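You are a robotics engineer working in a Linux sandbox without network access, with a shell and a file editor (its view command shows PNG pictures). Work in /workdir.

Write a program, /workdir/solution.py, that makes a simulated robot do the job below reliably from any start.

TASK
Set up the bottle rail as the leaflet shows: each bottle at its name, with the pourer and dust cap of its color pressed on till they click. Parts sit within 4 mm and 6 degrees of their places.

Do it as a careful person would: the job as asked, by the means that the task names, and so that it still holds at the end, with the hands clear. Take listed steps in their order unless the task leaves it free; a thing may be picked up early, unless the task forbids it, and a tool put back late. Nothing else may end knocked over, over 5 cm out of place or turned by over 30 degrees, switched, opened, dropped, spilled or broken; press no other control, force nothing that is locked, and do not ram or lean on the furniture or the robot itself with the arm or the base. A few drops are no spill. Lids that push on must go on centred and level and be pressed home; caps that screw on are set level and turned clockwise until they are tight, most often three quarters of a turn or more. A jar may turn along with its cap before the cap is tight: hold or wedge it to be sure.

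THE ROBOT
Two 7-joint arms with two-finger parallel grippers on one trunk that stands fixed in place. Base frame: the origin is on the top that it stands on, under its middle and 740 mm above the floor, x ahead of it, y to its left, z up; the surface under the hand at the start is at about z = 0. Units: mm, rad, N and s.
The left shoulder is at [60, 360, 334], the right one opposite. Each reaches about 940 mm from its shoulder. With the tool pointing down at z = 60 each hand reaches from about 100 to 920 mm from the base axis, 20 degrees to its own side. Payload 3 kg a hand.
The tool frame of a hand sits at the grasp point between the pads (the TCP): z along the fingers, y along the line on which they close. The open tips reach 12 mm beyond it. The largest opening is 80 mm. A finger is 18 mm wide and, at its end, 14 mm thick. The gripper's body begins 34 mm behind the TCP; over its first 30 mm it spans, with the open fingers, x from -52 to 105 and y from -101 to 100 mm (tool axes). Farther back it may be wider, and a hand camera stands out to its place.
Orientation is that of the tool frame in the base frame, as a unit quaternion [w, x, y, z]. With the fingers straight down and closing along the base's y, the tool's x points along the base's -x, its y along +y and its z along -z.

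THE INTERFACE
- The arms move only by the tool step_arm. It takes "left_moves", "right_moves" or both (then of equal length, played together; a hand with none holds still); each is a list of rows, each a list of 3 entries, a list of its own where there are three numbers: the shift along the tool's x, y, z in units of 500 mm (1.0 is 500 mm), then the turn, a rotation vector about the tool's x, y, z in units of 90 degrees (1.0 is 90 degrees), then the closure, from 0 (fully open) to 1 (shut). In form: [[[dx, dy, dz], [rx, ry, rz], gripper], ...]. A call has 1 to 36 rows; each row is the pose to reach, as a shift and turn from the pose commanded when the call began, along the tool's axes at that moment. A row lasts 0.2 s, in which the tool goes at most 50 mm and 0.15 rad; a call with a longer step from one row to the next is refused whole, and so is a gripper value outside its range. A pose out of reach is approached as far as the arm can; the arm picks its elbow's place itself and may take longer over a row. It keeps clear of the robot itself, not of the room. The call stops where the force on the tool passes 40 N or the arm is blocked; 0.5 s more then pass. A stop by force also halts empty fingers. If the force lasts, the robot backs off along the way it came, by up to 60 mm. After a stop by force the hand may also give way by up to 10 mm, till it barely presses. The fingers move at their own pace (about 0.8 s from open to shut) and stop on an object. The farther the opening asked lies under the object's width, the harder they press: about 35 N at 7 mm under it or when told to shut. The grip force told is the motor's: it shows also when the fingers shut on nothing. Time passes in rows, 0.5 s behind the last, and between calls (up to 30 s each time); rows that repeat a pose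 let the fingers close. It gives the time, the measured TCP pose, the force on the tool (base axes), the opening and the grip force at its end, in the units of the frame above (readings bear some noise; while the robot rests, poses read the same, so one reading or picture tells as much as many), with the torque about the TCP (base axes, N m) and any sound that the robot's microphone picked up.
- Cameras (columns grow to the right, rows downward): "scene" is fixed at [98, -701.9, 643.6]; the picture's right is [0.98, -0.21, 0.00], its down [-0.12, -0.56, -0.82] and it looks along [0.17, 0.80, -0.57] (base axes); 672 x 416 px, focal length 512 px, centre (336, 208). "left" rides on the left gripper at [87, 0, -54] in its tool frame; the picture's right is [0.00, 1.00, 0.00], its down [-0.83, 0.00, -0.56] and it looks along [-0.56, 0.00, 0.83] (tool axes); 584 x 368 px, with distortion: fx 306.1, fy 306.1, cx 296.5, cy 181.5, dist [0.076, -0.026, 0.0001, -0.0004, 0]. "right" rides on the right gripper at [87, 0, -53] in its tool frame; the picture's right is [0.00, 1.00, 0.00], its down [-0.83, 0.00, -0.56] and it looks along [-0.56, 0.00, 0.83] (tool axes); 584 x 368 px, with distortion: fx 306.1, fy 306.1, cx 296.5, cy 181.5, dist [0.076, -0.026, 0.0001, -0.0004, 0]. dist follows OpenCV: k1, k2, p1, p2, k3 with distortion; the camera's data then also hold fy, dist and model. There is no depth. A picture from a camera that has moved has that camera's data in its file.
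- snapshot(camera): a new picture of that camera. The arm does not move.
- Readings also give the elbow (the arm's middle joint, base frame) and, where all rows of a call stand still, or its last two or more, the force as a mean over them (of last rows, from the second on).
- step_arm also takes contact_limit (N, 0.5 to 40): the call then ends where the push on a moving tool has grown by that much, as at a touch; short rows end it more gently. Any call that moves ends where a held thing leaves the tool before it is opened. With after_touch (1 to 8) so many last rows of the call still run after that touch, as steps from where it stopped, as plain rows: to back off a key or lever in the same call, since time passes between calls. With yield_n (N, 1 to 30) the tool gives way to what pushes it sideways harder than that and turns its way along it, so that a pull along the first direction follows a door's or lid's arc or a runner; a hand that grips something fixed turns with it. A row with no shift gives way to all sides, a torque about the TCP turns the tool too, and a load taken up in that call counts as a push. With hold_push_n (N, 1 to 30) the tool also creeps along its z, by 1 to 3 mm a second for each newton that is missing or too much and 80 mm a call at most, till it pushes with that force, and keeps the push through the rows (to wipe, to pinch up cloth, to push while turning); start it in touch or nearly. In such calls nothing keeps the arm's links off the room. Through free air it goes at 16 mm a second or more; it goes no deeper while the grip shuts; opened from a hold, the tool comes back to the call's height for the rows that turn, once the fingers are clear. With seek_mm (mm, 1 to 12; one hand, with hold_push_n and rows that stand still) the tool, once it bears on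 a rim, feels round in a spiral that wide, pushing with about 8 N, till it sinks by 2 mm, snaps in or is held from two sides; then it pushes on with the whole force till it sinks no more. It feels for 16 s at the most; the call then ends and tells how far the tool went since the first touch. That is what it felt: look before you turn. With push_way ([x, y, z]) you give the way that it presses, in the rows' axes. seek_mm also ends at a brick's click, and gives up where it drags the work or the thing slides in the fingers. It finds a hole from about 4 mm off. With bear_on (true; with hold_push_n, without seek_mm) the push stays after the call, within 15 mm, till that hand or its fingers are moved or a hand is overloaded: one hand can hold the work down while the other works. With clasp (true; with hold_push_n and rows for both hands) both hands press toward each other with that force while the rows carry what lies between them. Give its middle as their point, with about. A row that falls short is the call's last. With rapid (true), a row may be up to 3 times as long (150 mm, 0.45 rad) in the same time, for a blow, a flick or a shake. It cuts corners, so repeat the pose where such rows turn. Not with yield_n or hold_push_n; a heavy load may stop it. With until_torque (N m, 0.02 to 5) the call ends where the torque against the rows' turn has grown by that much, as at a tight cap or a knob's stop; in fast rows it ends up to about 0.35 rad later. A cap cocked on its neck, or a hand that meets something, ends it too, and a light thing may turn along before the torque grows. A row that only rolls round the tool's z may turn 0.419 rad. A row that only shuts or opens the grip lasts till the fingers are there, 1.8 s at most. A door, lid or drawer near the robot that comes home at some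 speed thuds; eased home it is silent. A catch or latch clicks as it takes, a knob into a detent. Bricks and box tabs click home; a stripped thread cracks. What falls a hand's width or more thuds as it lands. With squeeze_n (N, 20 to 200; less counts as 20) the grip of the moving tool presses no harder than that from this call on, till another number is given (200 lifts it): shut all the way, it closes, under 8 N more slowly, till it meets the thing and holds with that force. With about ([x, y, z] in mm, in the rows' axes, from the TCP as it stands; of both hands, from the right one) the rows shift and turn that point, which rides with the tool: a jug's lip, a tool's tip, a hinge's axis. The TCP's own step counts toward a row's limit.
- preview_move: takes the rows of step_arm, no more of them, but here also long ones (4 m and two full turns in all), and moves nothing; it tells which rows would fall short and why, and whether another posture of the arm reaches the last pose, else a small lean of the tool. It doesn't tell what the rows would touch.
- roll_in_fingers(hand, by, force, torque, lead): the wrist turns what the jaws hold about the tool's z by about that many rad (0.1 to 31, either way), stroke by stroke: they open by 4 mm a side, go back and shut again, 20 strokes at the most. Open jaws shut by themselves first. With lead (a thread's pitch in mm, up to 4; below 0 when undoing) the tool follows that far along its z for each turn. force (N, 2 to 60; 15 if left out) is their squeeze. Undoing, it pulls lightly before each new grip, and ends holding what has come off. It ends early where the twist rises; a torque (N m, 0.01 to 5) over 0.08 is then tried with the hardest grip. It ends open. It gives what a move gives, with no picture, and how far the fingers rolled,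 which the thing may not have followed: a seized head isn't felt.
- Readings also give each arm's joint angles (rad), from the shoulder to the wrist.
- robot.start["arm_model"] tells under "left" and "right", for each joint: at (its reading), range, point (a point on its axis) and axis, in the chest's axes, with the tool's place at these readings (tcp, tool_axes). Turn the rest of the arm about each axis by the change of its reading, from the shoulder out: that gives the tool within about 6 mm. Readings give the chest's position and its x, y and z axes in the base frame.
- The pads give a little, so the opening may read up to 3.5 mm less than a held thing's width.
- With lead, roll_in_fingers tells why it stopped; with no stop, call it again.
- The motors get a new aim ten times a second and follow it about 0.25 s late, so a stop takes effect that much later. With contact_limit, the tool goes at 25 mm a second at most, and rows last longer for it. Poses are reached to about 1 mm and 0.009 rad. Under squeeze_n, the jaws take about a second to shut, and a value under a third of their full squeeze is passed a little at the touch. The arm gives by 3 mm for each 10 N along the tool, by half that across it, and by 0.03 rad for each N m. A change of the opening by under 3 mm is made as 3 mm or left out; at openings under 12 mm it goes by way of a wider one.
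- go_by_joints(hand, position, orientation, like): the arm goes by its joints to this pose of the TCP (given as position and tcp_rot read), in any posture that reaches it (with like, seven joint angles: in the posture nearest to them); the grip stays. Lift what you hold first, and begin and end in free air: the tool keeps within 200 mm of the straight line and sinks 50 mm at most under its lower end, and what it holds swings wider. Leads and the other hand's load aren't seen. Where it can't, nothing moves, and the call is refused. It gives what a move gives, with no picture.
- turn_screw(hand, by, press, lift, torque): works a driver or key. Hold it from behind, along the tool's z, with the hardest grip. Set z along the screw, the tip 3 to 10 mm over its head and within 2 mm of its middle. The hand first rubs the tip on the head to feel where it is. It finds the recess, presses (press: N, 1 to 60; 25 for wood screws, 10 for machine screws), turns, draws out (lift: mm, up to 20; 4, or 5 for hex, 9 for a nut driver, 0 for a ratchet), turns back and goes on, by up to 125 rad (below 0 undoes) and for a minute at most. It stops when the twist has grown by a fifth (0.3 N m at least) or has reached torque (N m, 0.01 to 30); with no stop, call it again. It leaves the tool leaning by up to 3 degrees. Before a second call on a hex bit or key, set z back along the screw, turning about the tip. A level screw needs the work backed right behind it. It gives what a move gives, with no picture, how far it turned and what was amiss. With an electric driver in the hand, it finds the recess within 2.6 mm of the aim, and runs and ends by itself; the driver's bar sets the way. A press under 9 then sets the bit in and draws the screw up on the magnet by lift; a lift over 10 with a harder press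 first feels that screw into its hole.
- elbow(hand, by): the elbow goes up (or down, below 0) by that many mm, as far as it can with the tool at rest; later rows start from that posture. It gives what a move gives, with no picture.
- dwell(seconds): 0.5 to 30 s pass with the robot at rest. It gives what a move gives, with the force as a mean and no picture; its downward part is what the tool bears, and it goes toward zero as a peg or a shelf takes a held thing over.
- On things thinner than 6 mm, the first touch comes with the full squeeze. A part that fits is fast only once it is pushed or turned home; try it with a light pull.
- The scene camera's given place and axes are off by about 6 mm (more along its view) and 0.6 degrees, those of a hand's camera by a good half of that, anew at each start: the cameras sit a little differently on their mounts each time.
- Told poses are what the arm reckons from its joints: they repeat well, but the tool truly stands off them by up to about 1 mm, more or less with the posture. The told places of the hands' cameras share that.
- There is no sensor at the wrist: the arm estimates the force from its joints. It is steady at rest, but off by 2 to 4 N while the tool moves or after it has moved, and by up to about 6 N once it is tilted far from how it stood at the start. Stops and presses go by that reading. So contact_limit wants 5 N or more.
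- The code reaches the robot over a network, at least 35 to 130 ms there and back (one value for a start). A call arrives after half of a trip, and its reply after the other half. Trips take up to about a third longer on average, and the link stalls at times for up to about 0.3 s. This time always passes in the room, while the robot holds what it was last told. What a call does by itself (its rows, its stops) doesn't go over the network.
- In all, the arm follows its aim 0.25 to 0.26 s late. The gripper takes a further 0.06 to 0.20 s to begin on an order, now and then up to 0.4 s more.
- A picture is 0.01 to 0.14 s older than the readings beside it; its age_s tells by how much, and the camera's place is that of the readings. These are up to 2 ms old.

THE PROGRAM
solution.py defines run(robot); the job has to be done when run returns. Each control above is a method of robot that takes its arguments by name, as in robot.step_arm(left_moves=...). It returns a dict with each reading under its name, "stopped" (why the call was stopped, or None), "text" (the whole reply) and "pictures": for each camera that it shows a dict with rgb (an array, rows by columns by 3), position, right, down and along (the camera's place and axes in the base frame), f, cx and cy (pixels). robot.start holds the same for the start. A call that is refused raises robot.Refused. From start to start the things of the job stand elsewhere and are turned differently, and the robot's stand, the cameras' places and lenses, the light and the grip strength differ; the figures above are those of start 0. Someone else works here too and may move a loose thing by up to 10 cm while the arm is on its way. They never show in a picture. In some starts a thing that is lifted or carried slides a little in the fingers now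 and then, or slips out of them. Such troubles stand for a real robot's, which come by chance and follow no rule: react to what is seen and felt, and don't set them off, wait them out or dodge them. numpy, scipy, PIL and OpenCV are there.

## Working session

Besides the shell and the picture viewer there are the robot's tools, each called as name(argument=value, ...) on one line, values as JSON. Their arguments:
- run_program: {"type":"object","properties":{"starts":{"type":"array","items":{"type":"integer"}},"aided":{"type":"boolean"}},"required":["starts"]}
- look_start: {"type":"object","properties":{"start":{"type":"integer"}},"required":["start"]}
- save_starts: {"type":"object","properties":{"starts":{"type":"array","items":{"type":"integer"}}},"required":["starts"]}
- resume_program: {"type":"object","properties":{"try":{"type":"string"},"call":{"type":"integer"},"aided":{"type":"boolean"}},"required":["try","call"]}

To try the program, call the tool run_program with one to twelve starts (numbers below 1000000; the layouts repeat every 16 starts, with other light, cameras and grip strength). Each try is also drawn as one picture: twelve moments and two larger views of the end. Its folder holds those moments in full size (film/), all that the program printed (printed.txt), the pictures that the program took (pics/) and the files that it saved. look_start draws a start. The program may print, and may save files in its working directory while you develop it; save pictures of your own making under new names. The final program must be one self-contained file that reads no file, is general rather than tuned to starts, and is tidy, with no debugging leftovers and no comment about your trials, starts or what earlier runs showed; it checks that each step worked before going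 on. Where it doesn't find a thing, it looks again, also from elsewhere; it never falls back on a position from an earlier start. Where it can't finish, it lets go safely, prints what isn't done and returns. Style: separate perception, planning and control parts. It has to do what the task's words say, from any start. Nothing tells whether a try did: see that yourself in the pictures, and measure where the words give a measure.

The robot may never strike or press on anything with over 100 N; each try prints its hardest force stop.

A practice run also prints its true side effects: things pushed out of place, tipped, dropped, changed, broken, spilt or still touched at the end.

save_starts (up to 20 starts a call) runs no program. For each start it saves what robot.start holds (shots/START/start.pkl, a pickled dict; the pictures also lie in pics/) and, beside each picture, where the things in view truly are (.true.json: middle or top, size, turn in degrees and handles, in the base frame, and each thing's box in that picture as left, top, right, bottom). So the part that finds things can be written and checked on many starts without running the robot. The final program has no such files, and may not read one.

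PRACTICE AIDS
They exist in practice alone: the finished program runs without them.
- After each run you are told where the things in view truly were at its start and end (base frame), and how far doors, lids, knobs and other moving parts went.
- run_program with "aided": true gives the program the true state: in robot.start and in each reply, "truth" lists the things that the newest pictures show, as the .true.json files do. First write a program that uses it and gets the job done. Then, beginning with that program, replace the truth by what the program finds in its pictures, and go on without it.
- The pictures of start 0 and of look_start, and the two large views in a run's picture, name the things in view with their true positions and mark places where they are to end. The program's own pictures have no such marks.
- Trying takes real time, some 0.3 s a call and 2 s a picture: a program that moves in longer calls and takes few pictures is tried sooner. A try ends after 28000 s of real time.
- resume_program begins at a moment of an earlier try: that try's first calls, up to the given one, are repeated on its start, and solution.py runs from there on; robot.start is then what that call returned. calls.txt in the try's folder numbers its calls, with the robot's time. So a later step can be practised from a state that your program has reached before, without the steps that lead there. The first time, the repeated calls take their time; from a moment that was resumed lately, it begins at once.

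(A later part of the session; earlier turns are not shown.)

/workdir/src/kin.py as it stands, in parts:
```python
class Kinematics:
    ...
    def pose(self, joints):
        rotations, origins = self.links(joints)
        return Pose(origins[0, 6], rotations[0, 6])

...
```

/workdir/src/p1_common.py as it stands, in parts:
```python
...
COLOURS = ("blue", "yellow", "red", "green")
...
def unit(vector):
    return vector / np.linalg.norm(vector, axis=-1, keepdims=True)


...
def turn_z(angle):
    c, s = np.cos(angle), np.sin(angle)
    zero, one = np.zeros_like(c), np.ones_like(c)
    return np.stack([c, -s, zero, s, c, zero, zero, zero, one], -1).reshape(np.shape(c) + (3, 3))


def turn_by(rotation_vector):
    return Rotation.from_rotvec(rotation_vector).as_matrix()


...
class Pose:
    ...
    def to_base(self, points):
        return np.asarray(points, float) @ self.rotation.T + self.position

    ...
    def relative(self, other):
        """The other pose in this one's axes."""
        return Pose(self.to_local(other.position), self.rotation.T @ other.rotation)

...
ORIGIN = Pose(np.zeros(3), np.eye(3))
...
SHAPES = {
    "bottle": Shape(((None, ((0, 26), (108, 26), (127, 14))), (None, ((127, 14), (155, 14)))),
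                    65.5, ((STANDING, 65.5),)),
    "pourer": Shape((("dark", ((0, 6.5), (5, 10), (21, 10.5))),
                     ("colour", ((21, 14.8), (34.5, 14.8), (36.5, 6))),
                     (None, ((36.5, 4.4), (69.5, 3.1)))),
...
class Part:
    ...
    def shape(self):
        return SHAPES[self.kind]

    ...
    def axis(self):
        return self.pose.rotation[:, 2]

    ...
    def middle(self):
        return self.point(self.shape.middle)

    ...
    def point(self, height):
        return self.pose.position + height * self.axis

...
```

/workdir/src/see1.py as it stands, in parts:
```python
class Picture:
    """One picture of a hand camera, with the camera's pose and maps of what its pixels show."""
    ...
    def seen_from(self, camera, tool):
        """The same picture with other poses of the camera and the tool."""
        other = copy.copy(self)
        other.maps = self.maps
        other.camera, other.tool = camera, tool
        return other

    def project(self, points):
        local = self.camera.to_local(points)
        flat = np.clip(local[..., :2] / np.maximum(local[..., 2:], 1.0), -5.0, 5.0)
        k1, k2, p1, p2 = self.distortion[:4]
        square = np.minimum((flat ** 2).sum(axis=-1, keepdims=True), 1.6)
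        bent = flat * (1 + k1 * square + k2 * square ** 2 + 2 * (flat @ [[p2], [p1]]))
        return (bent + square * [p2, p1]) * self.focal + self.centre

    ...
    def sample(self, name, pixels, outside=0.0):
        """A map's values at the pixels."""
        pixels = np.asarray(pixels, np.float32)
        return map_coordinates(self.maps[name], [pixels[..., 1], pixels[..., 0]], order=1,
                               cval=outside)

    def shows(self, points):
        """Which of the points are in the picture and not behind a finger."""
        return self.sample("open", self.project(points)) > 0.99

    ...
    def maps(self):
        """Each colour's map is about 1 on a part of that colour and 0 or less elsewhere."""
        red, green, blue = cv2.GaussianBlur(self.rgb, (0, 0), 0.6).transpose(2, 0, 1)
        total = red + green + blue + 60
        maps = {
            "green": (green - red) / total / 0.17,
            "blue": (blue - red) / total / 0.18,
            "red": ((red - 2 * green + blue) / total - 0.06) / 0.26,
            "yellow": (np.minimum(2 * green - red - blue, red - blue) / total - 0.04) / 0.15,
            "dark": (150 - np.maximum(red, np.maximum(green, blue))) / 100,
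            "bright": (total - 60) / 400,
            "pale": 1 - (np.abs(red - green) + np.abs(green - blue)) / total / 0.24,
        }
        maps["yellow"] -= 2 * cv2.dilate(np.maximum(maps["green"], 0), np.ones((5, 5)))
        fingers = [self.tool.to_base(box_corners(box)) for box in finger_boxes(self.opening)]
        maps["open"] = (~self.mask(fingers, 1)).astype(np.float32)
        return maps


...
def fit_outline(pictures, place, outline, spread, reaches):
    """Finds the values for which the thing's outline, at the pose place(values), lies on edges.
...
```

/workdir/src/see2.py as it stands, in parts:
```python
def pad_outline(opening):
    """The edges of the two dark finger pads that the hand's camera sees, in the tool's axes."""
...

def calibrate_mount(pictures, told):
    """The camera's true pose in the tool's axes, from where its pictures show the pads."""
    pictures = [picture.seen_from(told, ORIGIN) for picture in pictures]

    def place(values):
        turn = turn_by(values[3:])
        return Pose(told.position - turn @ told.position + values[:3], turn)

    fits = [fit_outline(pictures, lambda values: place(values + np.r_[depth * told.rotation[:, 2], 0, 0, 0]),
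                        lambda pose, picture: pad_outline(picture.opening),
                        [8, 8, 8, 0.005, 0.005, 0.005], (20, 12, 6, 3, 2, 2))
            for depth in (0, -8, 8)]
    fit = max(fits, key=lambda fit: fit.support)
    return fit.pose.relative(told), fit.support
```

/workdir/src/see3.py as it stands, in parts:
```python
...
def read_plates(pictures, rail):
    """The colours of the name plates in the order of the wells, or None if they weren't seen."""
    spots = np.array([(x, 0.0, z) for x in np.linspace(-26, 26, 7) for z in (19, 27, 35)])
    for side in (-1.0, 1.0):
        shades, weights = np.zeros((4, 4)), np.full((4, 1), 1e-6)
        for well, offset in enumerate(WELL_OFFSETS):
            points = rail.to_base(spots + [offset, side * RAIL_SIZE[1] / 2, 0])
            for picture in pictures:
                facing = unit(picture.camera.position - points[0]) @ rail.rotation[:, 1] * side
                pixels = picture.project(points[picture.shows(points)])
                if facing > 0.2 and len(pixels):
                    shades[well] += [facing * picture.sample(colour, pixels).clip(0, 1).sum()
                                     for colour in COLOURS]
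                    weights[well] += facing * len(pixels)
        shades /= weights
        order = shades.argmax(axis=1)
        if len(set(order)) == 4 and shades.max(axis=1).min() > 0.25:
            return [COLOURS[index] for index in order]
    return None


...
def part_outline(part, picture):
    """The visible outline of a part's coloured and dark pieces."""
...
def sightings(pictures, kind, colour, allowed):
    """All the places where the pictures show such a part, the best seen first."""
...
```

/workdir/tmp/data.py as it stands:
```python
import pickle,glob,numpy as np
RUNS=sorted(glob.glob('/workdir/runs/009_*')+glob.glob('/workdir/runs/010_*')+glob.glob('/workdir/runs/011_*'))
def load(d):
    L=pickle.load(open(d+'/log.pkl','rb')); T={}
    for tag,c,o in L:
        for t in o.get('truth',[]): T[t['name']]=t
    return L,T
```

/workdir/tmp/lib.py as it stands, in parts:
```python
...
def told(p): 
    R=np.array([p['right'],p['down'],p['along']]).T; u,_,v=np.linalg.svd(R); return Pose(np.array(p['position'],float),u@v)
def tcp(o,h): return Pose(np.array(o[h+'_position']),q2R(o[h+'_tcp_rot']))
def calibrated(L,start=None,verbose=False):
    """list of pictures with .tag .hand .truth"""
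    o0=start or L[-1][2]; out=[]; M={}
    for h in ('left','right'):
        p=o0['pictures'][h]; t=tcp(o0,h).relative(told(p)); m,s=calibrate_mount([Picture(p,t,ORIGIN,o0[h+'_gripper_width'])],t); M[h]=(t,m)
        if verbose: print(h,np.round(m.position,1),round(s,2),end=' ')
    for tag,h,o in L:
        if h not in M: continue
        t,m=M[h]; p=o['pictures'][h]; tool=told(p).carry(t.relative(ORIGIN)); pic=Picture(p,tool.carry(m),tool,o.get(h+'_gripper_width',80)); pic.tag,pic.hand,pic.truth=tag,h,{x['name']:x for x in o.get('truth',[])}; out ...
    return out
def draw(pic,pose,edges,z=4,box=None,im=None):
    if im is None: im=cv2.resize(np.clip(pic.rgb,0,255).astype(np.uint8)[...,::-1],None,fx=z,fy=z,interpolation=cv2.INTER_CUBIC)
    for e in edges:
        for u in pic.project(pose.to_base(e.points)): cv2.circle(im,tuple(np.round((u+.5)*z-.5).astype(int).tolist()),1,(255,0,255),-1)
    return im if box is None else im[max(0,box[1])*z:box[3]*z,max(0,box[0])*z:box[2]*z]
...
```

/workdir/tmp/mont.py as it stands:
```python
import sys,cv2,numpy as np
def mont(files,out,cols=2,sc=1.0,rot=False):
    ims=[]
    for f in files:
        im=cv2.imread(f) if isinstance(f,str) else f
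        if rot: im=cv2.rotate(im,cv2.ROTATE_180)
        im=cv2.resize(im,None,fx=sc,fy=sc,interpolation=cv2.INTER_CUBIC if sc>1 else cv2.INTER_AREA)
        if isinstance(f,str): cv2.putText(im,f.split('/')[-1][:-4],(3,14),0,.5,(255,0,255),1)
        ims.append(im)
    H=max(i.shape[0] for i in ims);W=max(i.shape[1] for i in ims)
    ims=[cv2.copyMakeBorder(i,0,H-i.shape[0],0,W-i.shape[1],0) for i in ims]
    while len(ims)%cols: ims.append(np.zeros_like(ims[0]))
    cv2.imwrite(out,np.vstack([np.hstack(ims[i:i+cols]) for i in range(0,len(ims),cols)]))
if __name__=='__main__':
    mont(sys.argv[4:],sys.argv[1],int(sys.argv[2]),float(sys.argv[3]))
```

View /workdir/tmp/m.png

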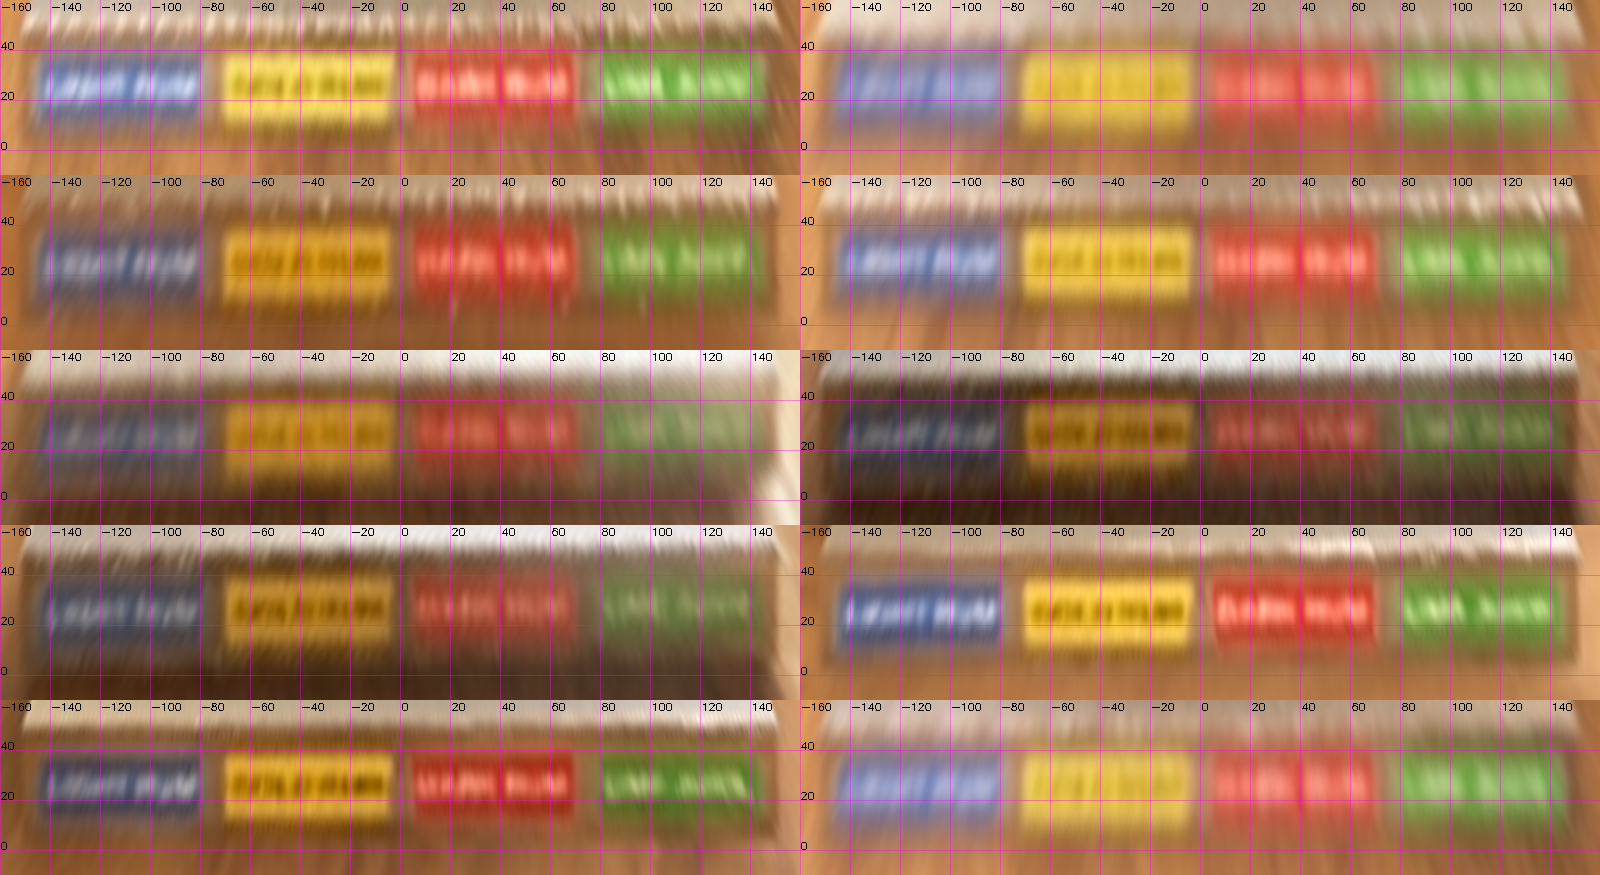

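```bash
cd /workdir && python3 - <<'E'
s=open('src/see3.py').read()
s=s.replace('''picture.sample(colour, pixels).clip(0, 1).sum()
                                     for colour in COLOURS]''','''picture.sample(colour, pixels).sum() for colour in COLOURS]''')
s=s.replace('''        order = shades.argmax(axis=1)
        if len(set(order)) == 4 and shades.max(axis=1).min() > 0.25:
            return [COLOURS[index] for index in order]
''','''        wells, ranked = shades.argmax(axis=0), np.sort(shades, axis=0)
        if weights.min() > 2 and len(set(wells)) == 4 and (ranked[-1] - ranked[-2]).min() > 0.15:
            return [COLOURS[index] for index in np.argsort(wells)]
''')
open('src/see3.py','w').write(s)
E
cd tmp; cat >> lib.py <<'E'
BN={'blue':'light rum','yellow':'gold rum','red':'dark rum','green':'lime juice'}
def tname(kind,c): return 'small %s bottle'%BN[c] if kind=='bottle' else c+(' pourer' if kind=='pourer' else ' dust cap')
def perr(p,t):
    c=p.point(p.shape.length/2); yaw=np.degrees(np.arctan2(p.axis[1],p.axis[0])); tilt=np.degrees(np.arccos(p.axis[2]))
    return c-t['centre'],tilt-t['tilt'],((yaw-t['yaw']+180)%360-180 if p.kind=='cap' and t['tilt']>45 else 0)
E
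cat > t_parts.py <<'E'
from lib import *
import time
def job(d):
    L,T=load(d); P=[p for p in calibrated(L) if p.tag in('survey','')]; s=d[-2:]; t0=time.time()
    t=T['leaflet']; lp=Pose(np.array(t['centre'])*[1,1,0],turn_z(np.radians(t['yaw'])))
    for kind in SHAPES:
        s+='\n   '+kind[:3]
        for c in COLOURS:
            F=sightings(P,kind,c,lambda p:True); t=T[tname(kind,c)]
            good=[p for p in F if np.linalg.norm(perr(p,t)[0])<12]; bad=[p for p in F if np.linalg.norm(perr(p,t)[0])>=12]
            if good: e=perr(good[0],t); s+=' | %.2f e%.0f t%.0f y%.0f'%(good[0].score,np.linalg.norm(e[0]),e[1],e[2])
            else: s+=' | MISSED'
            if bad and bad[0].score>.25:
                n=min(T,key=lambda n:np.linalg.norm(T[n]['centre'][:2]-bad[0].middle[:2])); s+=' (%.2f %s%s)'%(bad[0].score,n.split()[-1],'!!' if not good or bad[0].score>good[0].score else '')
    return s+' %.1fs'%(time.time()-t0)
if __name__=='__main__':
    from multiprocessing import Pool
    for s in Pool(2).imap(job,RUNS): print(s)
E
export OMP_NUM_THREADS=1 OPENBLAS_NUM_THREADS=1; python3 t_fix.py | sed 's/\[[^]]*\]//'; python3 t_parts.py
```

```text
36 | rail  -0.1 s0.69 n1270 byrg byrg+ | block [-0.7 -0.1] 0.1 s0.73 n289 | leaflet [ 0.8 -1.4] -0.3 s0.73 n419 3.4s
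37 | rail  -0.5 s0.53 n1295 byrg byrg+ | block [ 0.2 -1.9] -0.1 s0.80 n313 | leaflet [ 2.8 -1.4] 0.0 s0.47 n388 2.9s
38 | rail  1.0 s0.35 n1096 None gryb- | block [ 0.5 -1.7] 0.6 s0.57 n372 | leaflet [ 3.  -3.5] -0.0 s0.45 n454 2.4s
39 | rail  0.4 s0.56 n1126 byrg byrg+ | block [ 1.6 -0.5] -0.0 s0.75 n346 | leaflet [2.8 4.2] -0.1 s0.54 n451 3.8s
40 | rail  -0.1 s0.53 n1206 None gryb- | block [ 0.8 -0.5] 0.2 s0.59 n314 | leaflet [ 0.1 -0.8] 0.4 s0.56 n400 2.5s
41 | rail  -0.2 s0.52 n1104 byrg byrg+ | block [-0.4 -1.6] 0.1 s0.73 n332 | leaflet [0.6 2.4] 0.5 s0.71 n446 2.8s
42 | rail  -0.2 s0.66 n1230 byrg byrg+ | block [-2.8  1. ] -0.5 s0.76 n372 | leaflet [-0.7  0.8] -0.4 s0.71 n426 2.5s
43 | rail  0.6 s0.62 n1130 byrg byrg+ | block [ 0.1 -0.3] -0.4 s0.83 n329 | leaflet [0.8 0.3] 0.4 s0.64 n502 3.2s
44 | rail  0.0 s0.55 n1251 byrg byrg+ | block [-2.  -1.3] -0.2 s0.63 n341 | leaflet [-1.2  0.1] -1.1 s0.53 n399 2.4s
45 | rail  0.6 s0.45 n1276 None None- | block [ 1.  -0.9] -0.3 s0.75 n355 | leaflet [3.6 1.3] -0.3 s0.50 n466 2.6s
46 | rail  -0.1 s0.83 n1052 gryb gryb- | block [-0.2 -0.8] -0.2 s0.87 n402 | leaflet [1.6 0.6] -0.1 s0.75 n425 3.3s
47 | rail  -0.1 s0.57 n1071 gryb gryb- | block [0.  0.3] -0.1 s0.82 n442 | leaflet [ 1.7 -1.2] -0.5 s0.64 n471 2.5s
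48 | rail  -0.8 s0.46 n1314 byrg byrg+ | block [ 4.1 -1.4] 0.1 s0.65 n307 | leaflet [ 6.9 -0.5] -0.5 s0.49 n383 3.3s
49 | rail  0.2 s0.55 n1222 byrg byrg+ | block [-1.7 -2.5] -0.1 s0.78 n306 | leaflet [-0.  -2.8] -0.1 s0.48 n407 2.6s
50 | rail  -0.0 s0.67 n1132 byrg byrg+ | block [1. 1.] -0.3 s0.85 n330 | leaflet [3.1 0.6] -0.0 s0.73 n403 3.3s
51 | rail  -0.2 s0.57 n1140 None gryb- | block [ 98.9 160.9] -16.5 s0.32 n366 | leaflet [-0.3 -1.6] 0.6 s0.49 n437 2.5s
36
   bot | 0.71 e1 t0 y0 | 0.50 e3 t0 y0 | 0.53 e2 t0 y0 | 0.60 e2 t0 y0
   pou | 0.61 e1 t0 y0 (0.33 cap) | 0.62 e2 t1 y0 (0.28 leaflet) | 0.72 e2 t-0 y0 (0.32 cap) | 0.55 e1 t0 y0 (0.32 cap)
   cap | 0.90 e1 t0 y-1 (0.46 leaflet) | 0.66 e2 t-0 y1 (0.40 pourer) | 0.80 e2 t-0 y-1 (0.48 pourer) | 0.71 e1 t0 y-1 (0.89 cap!!) 6.3s
37
   bot | 0.63 e2 t0 y0 | 0.49 e1 t0 y0 | 0.58 e1 t0 y0 | 0.61 e1 t0 y0 (0.63 bottle!!)
   pou | 0.66 e1 t0 y0 (0.36 leaflet) | 0.68 e1 t-1 y0 (0.40 leaflet) | 0.73 e4 t-1 y0 (0.56 pourer) | 0.66 e2 t0 y0 (0.34 cap)
   cap | 0.78 e3 t0 y-1 (0.43 pourer) | 0.78 e2 t-0 y0 (0.53 leaflet) | 0.71 e0 t-0 y1 (0.41 leaflet) | 0.82 e2 t-0 y-1 (0.29 bottle) 8.3s
38
   bot | 0.57 e4 t0 y0 | 0.47 e5 t0 y0 | 0.44 e4 t0 y0 | 0.47 e6 t0 y0 (0.56 bottle!!)
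   pou | 0.50 e2 t0 y0 (0.33 bottle) | 0.51 e3 t0 y0 (0.29 leaflet) | 0.44 e2 t-0 y0 | 0.51 e3 t0 y0 (0.30 bottle)
   cap | 0.62 e2 t0 y-2 (0.26 cap) | 0.44 e3 t0 y-3 (0.34 bottle) | 0.55 e3 t0 y-1 (0.42 pourer) | 0.60 e2 t-0 y-0 (0.58 cap) 9.6s
39
   bot | 0.60 e1 t0 y0 | 0.47 e1 t0 y0 | 0.45 e1 t0 y0 (0.32 leaflet) | 0.68 e1 t0 y0 (0.60 bottle)
   pou | 0.65 e3 t0 y0 (0.33 pourer) | 0.67 e3 t-1 y0 (0.25 leaflet) | 0.70 e1 t-1 y0 (0.30 leaflet) | 0.67 e2 t0 y0 (0.32 bottle)
   cap | 0.81 e3 t-0 y-0 (0.34 leaflet) | 0.79 e3 t-0 y1 (0.33 leaflet) | 0.68 e3 t-0 y-1 (0.56 pourer) | 0.66 e3 t0 y-1 (0.78 cap!!) 6.7s
40
   bot | 0.21 e6 t0 y0 | 0.54 e3 t0 y0 | 0.44 e6 t0 y0 | 0.59 e2 t0 y0
   pou | 0.48 e2 t-0 y0 (0.32 pourer) | 0.50 e1 t0 y0 (0.25 bottle) | 0.58 e2 t-1 y0 (0.28 leaflet) | 0.55 e1 t0 y0 (0.28 pourer)
   cap | 0.76 e0 t0 y-0 (0.38 pourer) | 0.57 e2 t-0 y0 (0.35 leaflet) | 0.64 e1 t-0 y1 (0.38 leaflet) | 0.77 e1 t-0 y1 (0.29 pourer) 5.6s
41
   bot | 0.62 e3 t0 y0 | 0.61 e3 t0 y0 | 0.58 e3 t0 y0 | 0.65 e4 t0 y0
   pou | 0.70 e2 t0 y0 (0.26 bottle) | 0.64 e2 t0 y0 (0.29 leaflet) | 0.72 e2 t0 y0 (0.34 pourer) | 0.60 e1 t0 y0 (0.39 pourer)
   cap | 0.63 e1 t0 y-3 (0.36 bottle) | 0.66 e0 t-0 y1 (0.33 leaflet) | 0.66 e1 t0 y1 (0.32 pourer) | 0.67 e1 t0 y1 (0.44 bottle) 8.3s
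42
   bot | 0.63 e1 t0 y0 | 0.45 e0 t0 y0 | 0.52 e2 t0 y0 | 0.64 e2 t0 y0
   pou | 0.67 e3 t0 y0 (0.35 leaflet) | 0.63 e2 t0 y0 (0.32 leaflet) | 0.72 e5 t-1 y0 (0.31 leaflet) | 0.62 e3 t0 y0 (0.31 bottle)
   cap | 0.64 e2 t0 y-0 (0.32 leaflet) | 0.69 e2 t-0 y1 (0.35 leaflet) | 0.71 e2 t0 y-2 (0.43 pourer) | 0.76 e3 t-0 y0 (0.32 bottle) 6.9s
43
   bot | 0.62 e3 t0 y0 | 0.62 e1 t0 y0 | 0.50 e1 t0 y0 | 0.67 e1 t0 y0
   pou | 0.64 e1 t0 y0 (0.31 pourer) | 0.67 e1 t-2 y0 (0.32 bottle) | 0.74 e1 t0 y0 | 0.64 e0 t0 y0 (0.32 bottle)
   cap | 0.83 e0 t0 y1 (0.33 bottle) | 0.65 e1 t-0 y2 (0.36 pourer) | 0.82 e1 t0 y1 (0.30 pourer) | 0.70 e1 t-0 y1 (0.80 cap!!) 6.8s
44
   bot | 0.70 e1 t0 y0 | 0.57 e3 t0 y0 | 0.61 e1 t0 y0 | 0.70 e2 t0 y0
   pou | 0.65 e4 t0 y0 (0.37 bottle) | 0.60 e2 t0 y0 (0.48 bottle) | 0.60 e5 t-0 y0 (0.29 leaflet) | 0.63 e4 t0 y0 (0.37 bottle)
   cap | 0.71 e3 t-0 y1 (0.35 leaflet) | 0.73 e3 t0 y1 (0.42 leaflet) | 0.67 e3 t-0 y2 (0.51 pourer) | 0.70 e3 t-0 y1 (0.33 bottle) 6.4s
45
   bot | 0.62 e3 t0 y0 | 0.52 e2 t0 y0 | 0.49 e3 t0 y0 | 0.59 e1 t0 y0
   pou | 0.63 e1 t-0 y0 (0.41 pourer) | 0.61 e2 t0 y0 (0.36 leaflet) | 0.65 e1 t-0 y0 (0.28 leaflet) | 0.61 e2 t0 y0 (0.27 bottle)
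   cap | 0.87 e1 t-0 y1 (0.42 pourer) | 0.63 e2 t0 y-0 (0.37 leaflet) | 0.66 e2 t-0 y1 (0.49 pourer) | 0.74 e2 t-0 y-1 (0.54 leaflet) 9.2s
46
   bot | 0.68 e1 t0 y0 | 0.74 e1 t0 y0 | 0.60 e1 t0 y0 | 0.56 e1 t0 y0
   pou | 0.63 e1 t0 y0 (0.27 cap) | 0.68 e1 t0 y0 (0.34 leaflet) | 0.69 e1 t-1 y0 (0.26 leaflet) | 0.64 e1 t0 y0 (0.26 bottle)
   cap | 0.67 e1 t0 y3 (0.39 bottle) | 0.77 e1 t-0 y1 (0.37 leaflet) | 0.75 e2 t-0 y2 (0.40 pourer) | 0.77 e1 t0 y0 (0.29 bottle) 9.3s
47
   bot | 0.61 e2 t0 y0 | 0.62 e3 t0 y0 | 0.49 e3 t0 y0 | 0.66 e2 t0 y0
   pou | 0.54 e1 t-1 y0 (0.26 cap) | 0.54 e1 t0 y0 (0.27 leaflet) | 0.61 e3 t-1 y0 | 0.58 e0 t0 y0 (0.34 cap)
   cap | 0.68 e1 t0 y0 (0.33 pourer) | 0.63 e0 t-0 y-1 (0.39 leaflet) | 0.72 e1 t0 y0 (0.43 pourer) | 0.72 e1 t-0 y1 (0.64 cap) 11.3s
48
   bot | 0.25 e8 t0 y0 | 0.44 e3 t0 y0 | 0.31 e4 t0 y0 | 0.26 e8 t0 y0 (0.26 bottle)
   pou | 0.66 e5 t0 y0 (0.30 pourer) | 0.50 e4 t-0 y0 (0.35 leaflet) | 0.52 e5 t-0 y0 | 0.56 e6 t0 y0 (0.31 pourer)
   cap | 0.51 e4 t0 y-0 (0.28 pourer) | 0.48 e4 t-0 y2 (0.58 leaflet!!) | 0.57 e5 t-0 y-1 (0.40 leaflet) | 0.57 e5 t-0 y-1 (0.25 pourer) 10.0s
49
   bot | 0.67 e4 t0 y0 | 0.59 e3 t0 y0 | 0.49 e2 t0 y0 | 0.66 e3 t0 y0
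   pou | 0.61 e3 t-0 y0 (0.28 cap) | 0.65 e3 t-1 y0 (0.35 leaflet) | 0.73 e3 t-1 y0 (0.27 leaflet) | 0.54 e3 t-1 y0
   cap | 0.76 e4 t-0 y-0 (0.43 pourer) | 0.72 e3 t-0 y-2 (0.42 pourer) | 0.64 e3 t0 y-1 (0.49 pourer) | 0.74 e3 t0 y0 (0.74 cap!!) 10.0s
50
   bot | 0.28 e7 t0 y0 | 0.59 e2 t0 y0 | 0.48 e1 t0 y0 | 0.60 e3 t0 y0 (0.26 bottle)
   pou | 0.57 e1 t0 y0 (0.29 pourer) | 0.62 e2 t-0 y0 (0.26 bottle) | 0.70 e2 t-0 y0 (0.30 cap) | 0.58 e1 t0 y0 (0.34 cap)
   cap | 0.63 e2 t0 y-2 (0.30 leaflet) | 0.67 e1 t0 y-2 (0.33 leaflet) | 0.75 e1 t0 y0 (0.42 pourer) | 0.72 e2 t0 y0 (0.25 leaflet) 8.1s
51
   bot | 0.65 e2 t0 y0 | 0.62 e1 t0 y0 | 0.61 e2 t0 y0 | 0.63 e2 t0 y0
   pou | 0.45 e11 t0 y0 (0.30 pourer) | 0.42 e11 t0 y0 (0.31 leaflet) | 0.40 e6 t22 y0 (0.38 pourer) | 0.45 e11 t0 y0 (0.28 leaflet)
   cap | 0.41 e11 t-0 y-1 (0.35 cap) | 0.36 e9 t0 y1 (0.36 cap!!) | 0.43 e4 t0 y1 (0.42 cap) | 0.39 e4 t0 y3 (0.40 leaflet!!) 9.0s
```

```bash
cd /workdir/tmp; cat > t.py <<'E'
from lib import *
ims=[]
for d,kind in ((RUNS[0],'cap'),(RUNS[1],'bottle'),(RUNS[3],'cap')):
    L,T=load(d); P=[p for p in calibrated(L) if p.tag in('survey','')]
    F=sightings(P,kind,'green',lambda p:True); print([(f.middle.round(),round(f.score,2)) for f in F[:4]],T[tname(kind,'green')]['centre'])
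    f=F[0]; p=[p for p in P if p.shows([f.middle])[0]][0]; u=p.project(f.middle).astype(int); ims.append(draw(p,f.pose,part_outline(f,p),4,(u[0]-50,u[1]-40,u[0]+50,u[1]+40)))
V=pickle.load(open('V.pkl','rb'))
for d in RUNS:
    L,T=load(d); o0=L[-1][2]; s=d[-2:]
    for k,h in enumerate(('left','right')):
        p=o0['pictures'][h]; t=tcp(o0,h).relative(told(p)); pic=Picture(p,t,ORIGIN,o0[h+'_gripper_width']); m,su=calibrate_mount([pic],t)
        r=t.relative(m); v=V[d][1][0][9*k:]; s+=' | %s %s %.2f'%(np.round(r.position-v[:3],1),np.round(np.degrees(Rotation.from_matrix(r.rotation).as_rotvec()-v[3:6]),2),su)
        if su<.8: ims.append(draw(pic.seen_from(m,ORIGIN),ORIGIN,pad_outline(80),1,(60,200,540,368)))
    print(s)
mont(ims,'m.png',3,1)
E
python3 t.py
```

```text
[(array([ 266., -295.,    8.]), 0.89), (array([ 266., -295.,    8.]), 0.89), (array([ 240., -236.,    8.]), 0.71), (array([ 240., -236.,    8.]), 0.7)] [241.0, -235.0, 8.0]
[(array([205., 328.,  66.]), 0.63), (array([439., 315.,  66.]), 0.61), (array([440., 315.,  66.]), 0.6), (array([443., 320.,  66.]), 0.29)] [440.0, 315.0, 78.0]
[(array([ 310., -213.,    8.]), 0.78), (array([ 118., -179.,    8.]), 0.66), (array([ 118., -179.,    8.]), 0.66), (array([ 118., -178.,    8.]), 0.65)] [116.0, -178.0, 8.0]
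36 | [ 1.7  0.6 -1. ] [-0.08 -0.26  0.09] 0.94 | [-1.  -0.6  0.2] [ 0.02 -0.04  0.02] 0.98
37 | [ 1.3  0.3 -1.3] [0.2  0.01 0.11] 0.91 | [ 0.8  0.3 -1. ] [-0.02 -0.28  0.1 ] 0.96
38 | [ 2.1  0.9 -0.6] [ 0.18 -0.63  0.21] 0.92 | [-1.9  0.1  2.4] [-0.23  0.03  0.18] 0.98
39 | [ 1.1  0.3 -1. ] [ 0.01  0.06 -0.15] 0.95 | [-1.6 -0.3  1.9] [-0.38  0.14  0.03] 0.96
40 | [ 0.6  1.5 -0.9] [ 0.44 -0.34  0.1 ] 0.95 | [-2.3 -0.7  0.1] [-0.09  0.09 -0.19] 0.97
41 | [-0.5  0.2 -0. ] [ 0.09  0.29 -0.18] 0.96 | [-1.5 -0.3  0.5] [0.1  0.02 0.13] 0.98
42 | [ 1.5  0.4 -0.6] [-0.06 -0.09  0.15] 0.95 | [-1.9 -0.9  0.8] [ 0.14  0.42 -0.05] 0.95
43 | [-0.1  1.2 -0.2] [ 0.18 -0.07 -0.05] 0.96 | [-1.1 -0.9  0.3] [-0.16  0.05  0.04] 0.97
44 | [ 0.7 -0.3 -0.5] [ 0.01 -0.05 -0.06] 0.96 | [-0.5  0.2  0.1] [ 0.36 -0.17 -0.13] 0.96
45 | [-0.7  0.4  0.1] [ 0.25  0.21 -0.05] 0.94 | [-1.3 -0.7  0.2] [-0.27  0.    0.3 ] 0.93
46 | [ 0.   0.8 -0.2] [ 0.07 -0.08  0.04] 0.97 | [-0.7 -0.3  1.1] [-0.11  0.04  0.03] 0.97
47 | [ 1.   1.3 -0.9] [-0.09 -0.29  0.06] 0.94 | [-3.5 -1.1  1.6] [-0.17  0.47 -0.04] 0.94
48 | [ 0.5 -0.3 -0.2] [-0.07 -0.24  0.22] 0.94 | [-0.  -1.  -1.3] [-0.55 -0.33  0.28] 0.98
49 | [-1.1  0.5  0.2] [0.43 0.03 0.08] 0.94 | [-0.7 -0.6 -0.3] [ 0.13 -0.21  0.17] 0.97
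50 | [-0.1 -0.7  0.8] [-0.29 -0.13  0.01] 0.98 | [-1.6 -0.2 -0.6] [-0.12  0.24 -0.23] 0.97
51 | [ 0.3 -0.5  0.2] [ 0.05 -0.16  0.13] 0.98 | [ 5.   5.  11.6] [-0.21  0.5  -0.07] 0.50
```

View /workdir/tmp/m.png

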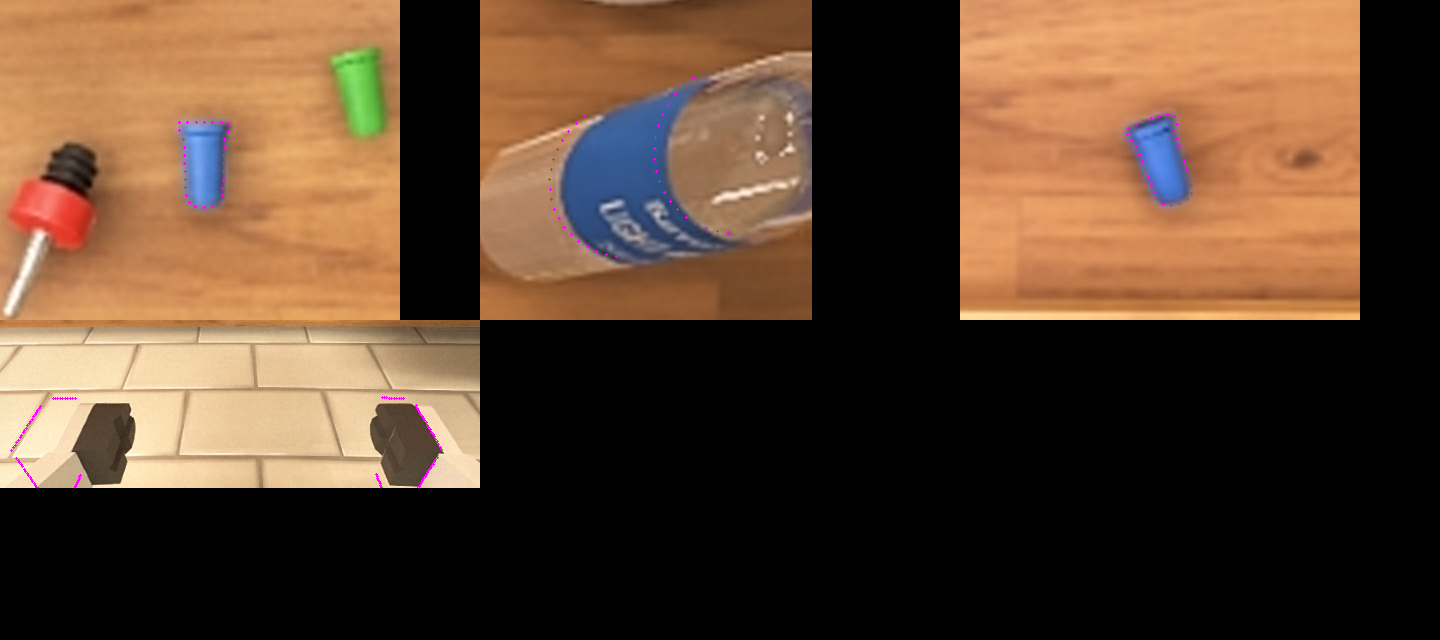

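```bash
cd /workdir && python3 - <<'E'
s=open('src/see1.py').read()
s=s.replace('''"green": (green - red) / total / 0.17,''','''"green": (green - np.maximum(red, blue)) / total / 0.17,''')
open('src/see1.py','w').write(s)
s=open('src/see2.py').read()
a=s.index('def calibrate_mount')
s=s[:a]+'''def calibrate_mount(picture, told):
    """The camera's true pose in the tool's axes, from where its picture shows the pads."""
    picture, outline = picture.seen_from(told, ORIGIN), pad_outline(picture.opening)
    points = np.concatenate([edge.points[::2] for edge in outline])
    inward = np.concatenate([unit(edge.inside - edge.points[::2]) for edge in outline])
    steps = np.arange(-16, 16.1, 1.6)
    shifts = np.stack(np.meshgrid(steps, steps, steps), -1).reshape(-1, 1, 3)
    inner, outer = (picture.sample("dark", picture.project(points + shifts + side * inward)).clip(0, 0.5)
                    for side in (1.5, -1.5))
    shift = shifts[(inner - outer).sum(axis=1).argmax(), 0]

    def place(values):
        turn = turn_by(values[3:])
        return Pose(told.position - turn @ told.position + shift + values[:3], turn)

    fit = fit_outline([picture], place, lambda *_: outline, [8, 8, 8, 0.005, 0.005, 0.005], (6, 4, 2, 2))
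    return fit.pose.relative(told), fit.support
'''
open('src/see2.py','w').write(s)
s=open('tmp/lib.py').read()
s=s.replace("calibrate_mount([Picture(p,t,ORIGIN,o0[h+'_gripper_width'])],t)","calibrate_mount(Picture(p,t,ORIGIN,o0[h+'_gripper_width']),t)")
open('tmp/lib.py','w').write(s)
E
cd tmp; cat > t.py <<'E'
from lib import *
import time
S=[];M=[]; t0=time.time()
for n in range(36):
    o0=pickle.load(open('/workdir/shots/%d/start.pkl'%n,'rb'))
    for h in ('left','right'):
        p=o0['pictures'][h]; t=tcp(o0,h).relative(told(p)); m,su=calibrate_mount(Picture(p,t,ORIGIN,o0[h+'_gripper_width']),t); S.append(su); M.append(m.position)
print(np.round(S,2),np.mean(M,0),np.std(M,0),np.abs(M-np.mean(M,0)).max(0),(time.time()-t0)/72)
E
export OMP_NUM_THREADS=1 OPENBLAS_NUM_THREADS=1; python3 t.py; python3 t_fix.py | tail -1; python3 t_parts.py | grep -E '!!|MISS|^5|^48|e[6-9] |e1[0-9]'
cat > t_hov.py <<'E'
from lib import *
ims=[]
for d in RUNS:
    L,T=load(d)
    for p in calibrated(L):
        if p.tag!='hover': continue
        n=min([n for n in T if n not in('leaflet','bottle rail','drying block')],key=lambda n:np.linalg.norm((p.tool.to_base([0,0,110])-T[n]['centre'])[:2]))
        kind,c=[(k,c) for k in SHAPES for c in COLOURS if tname(k,c)==n][0]
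        F=sightings([p],kind,c,lambda q:np.linalg.norm(q.middle[:2]-T[n]['centre'][:2])<60)
        if not F: print(d[-2:],n,'MISSED'); continue
        e=perr(F[0],T[n]); print(d[-2:],kind[:3],c[0],'%.2f'%F[0].score,e[0].round(1),'t%.1f y%.1f'%e[1:],end=' | ')
        f=F[0]; u=p.project(f.point(f.shape.length*(.7 if kind=='bottle' else .5))).astype(int); r=70 if kind=='bottle' else 45; im=draw(p,f.pose,part_outline(f,p),4,(u[0]-r,u[1]-r,u[0]+r,u[1]+r)); ims.append(cv2.resize(im,(360,360),interpolation=cv2.INTER_AREA))
    print()
mont(ims[:15],'m.png',5,1)
E
python3 t_hov.py
```

```text
[0.97 0.97 0.96 0.97 0.96 0.96 0.98 0.97 0.98 0.96 0.91 0.97 0.97 0.97 0.94 0.95 0.85 0.97 0.94 0.96 0.9  0.98 0.97 0.96 0.88 0.97 0.94 0.98 0.95 0.98 0.98 0.97 0.96 0.98 0.95 0.97 0.94 0.97 0.93
 0.98 0.96 0.98 0.96 0.97 0.96 0.96 0.97 0.98 0.97 0.97 0.94 0.98 0.93 0.97 0.95 0.98 0.98 0.97 0.97 0.97 0.97 0.96 0.95 0.94 0.95 0.98 0.95 0.96 0.96 0.94 0.96 0.97] [ 85.66762399   0.46822523 -52.8928837 ] [2.9275989  2.27036627 3.69477716] [7.59478265 5.13810222 8.02361334] 0.22558957007196215
51 | rail [-2.1 -1.1] -0.2 s0.63 n1142 gryb gryb- | block [-0.   0.9] -0.3 s0.58 n428 | leaflet [-0.7 -1.3] 0.4 s0.65 n442 3.6s
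   bot | 0.57 e4 t0 y0 | 0.47 e5 t0 y0 | 0.44 e4 t0 y0 | 0.47 e6 t0 y0
   bot | 0.21 e6 t0 y0 | 0.53 e3 t0 y0 | 0.44 e6 t0 y0 | 0.60 e2 t0 y0
48
   bot | 0.26 e8 t0 y0 | 0.44 e3 t0 y0 | 0.32 e4 t0 y0 | 0.25 e8 t0 y0
   pou | 0.66 e6 t0 y0 (0.30 pourer) | 0.50 e4 t-0 y0 (0.37 leaflet) | 0.52 e5 t-0 y0 | 0.56 e6 t0 y0 (0.31 pourer)
   cap | 0.51 e4 t-0 y-0 (0.28 pourer) | 0.48 e4 t-0 y2 (0.58 leaflet!!) | 0.57 e6 t-0 y-1 (0.40 leaflet) | 0.57 e5 t-0 y-1 (0.26 pourer) 7.5s
50
   bot | 0.28 e7 t0 y0 | 0.59 e2 t0 y0 | 0.48 e1 t0 y0 | 0.59 e3 t0 y0
51


38 cap g 0.87 [ 1.8 -0.7 -0.2] t0.4 y-0.5 | 38 pou b 0.73 [ 0.9  0.8 -0.3] t0.0 y0.0 | 38 bot y 0.68 [ 1.3 -0.1 -0.7] t0.3 y0.0 | 
39 pou g 0.86 [ 1.1  0.6 -0.6] t0.1 y0.0 | 39 pou r 0.67 [-0.3  0.8 -0.1] t-1.8 y0.0 | 39 small light rum bottle MISSED

40 pou g 0.97 [ 0.1  0.2 -0.5] t0.0 y0.0 | 40 cap b 0.87 [0.5 0.8 0.1] t-0.4 y-0.0 | 40 bot b 0.75 [-0.3 -0.2 -0.8] t0.3 y0.0 | 
41 pou b 0.88 [-0.2 -1.  -0.5] t0.1 y0.0 | 41 pou r 0.97 [ 0.3 -1.1 -0.3] t0.0 y0.0 | 41 bot y 0.66 [ 0.5  1.4 -0.7] t0.2 y0.0 | 
42 cap g 0.92 [-0.9 -0.2 -0.1] t1.0 y0.0 | 42 pou g 0.77 [-1.3  0.5 -0.5] t0.1 y0.0 | 42 bot y 0.71 [ 1.2 -0.2 -0.7] t0.3 y0.0 | 
43 pou b 0.73 [ 0.2 -0.5 -0.4] t0.0 y0.0 | 43 pou g 0.94 [-1.5  0.1 -0.6] t0.0 y0.0 | 43 bot y 0.65 [ 1.2  0.  -0.8] t0.3 y0.0 | 
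44 pou y 0.85 [-1.  -0.8 -0.3] t0.0 y0.0 | 44 bot r 0.67 [ 1.7 -0.1 -0.8] t0.5 y0.0 | 
45 pou b 0.64 [ 0.2  0.1 -0.3] t-1.1 y0.0 | 45 pou g 0.98 [ 0.4 -0.5 -0.4] t0.0 y0.0 | 45 bot y 0.68 [-0.2  0.1 -0.7] t0.2 y0.0 | 

47 pou r 0.69 [ 1.1  0.2 -0.2] t-2.3 y0.0 | 47 bot b 0.64 [ 2.2  0.2 -0.8] t0.4 y0.0 | 
48 cap g 0.88 [ 2.2 -0.4 -0. ] t0.3 y0.1 | 48 pou r 0.55 [ 0.9  0.3 -0.2] t-1.7 y0.0 | 48 bot y 0.67 [ 1.  -0.7 -0.8] t0.3 y0.0 | 
49 cap g 0.92 [-0.9 -0.7 -0.1] t0.1 y0.0 | 49 small dark rum bottle MISSED

50 bot b 0.60 [ 2.8  0.5 -0.8] t0.5 y0.0 | 
51 bot g 0.70 [ 0.1 -0.9 -0.8] t0.5 y0.0 | 
```

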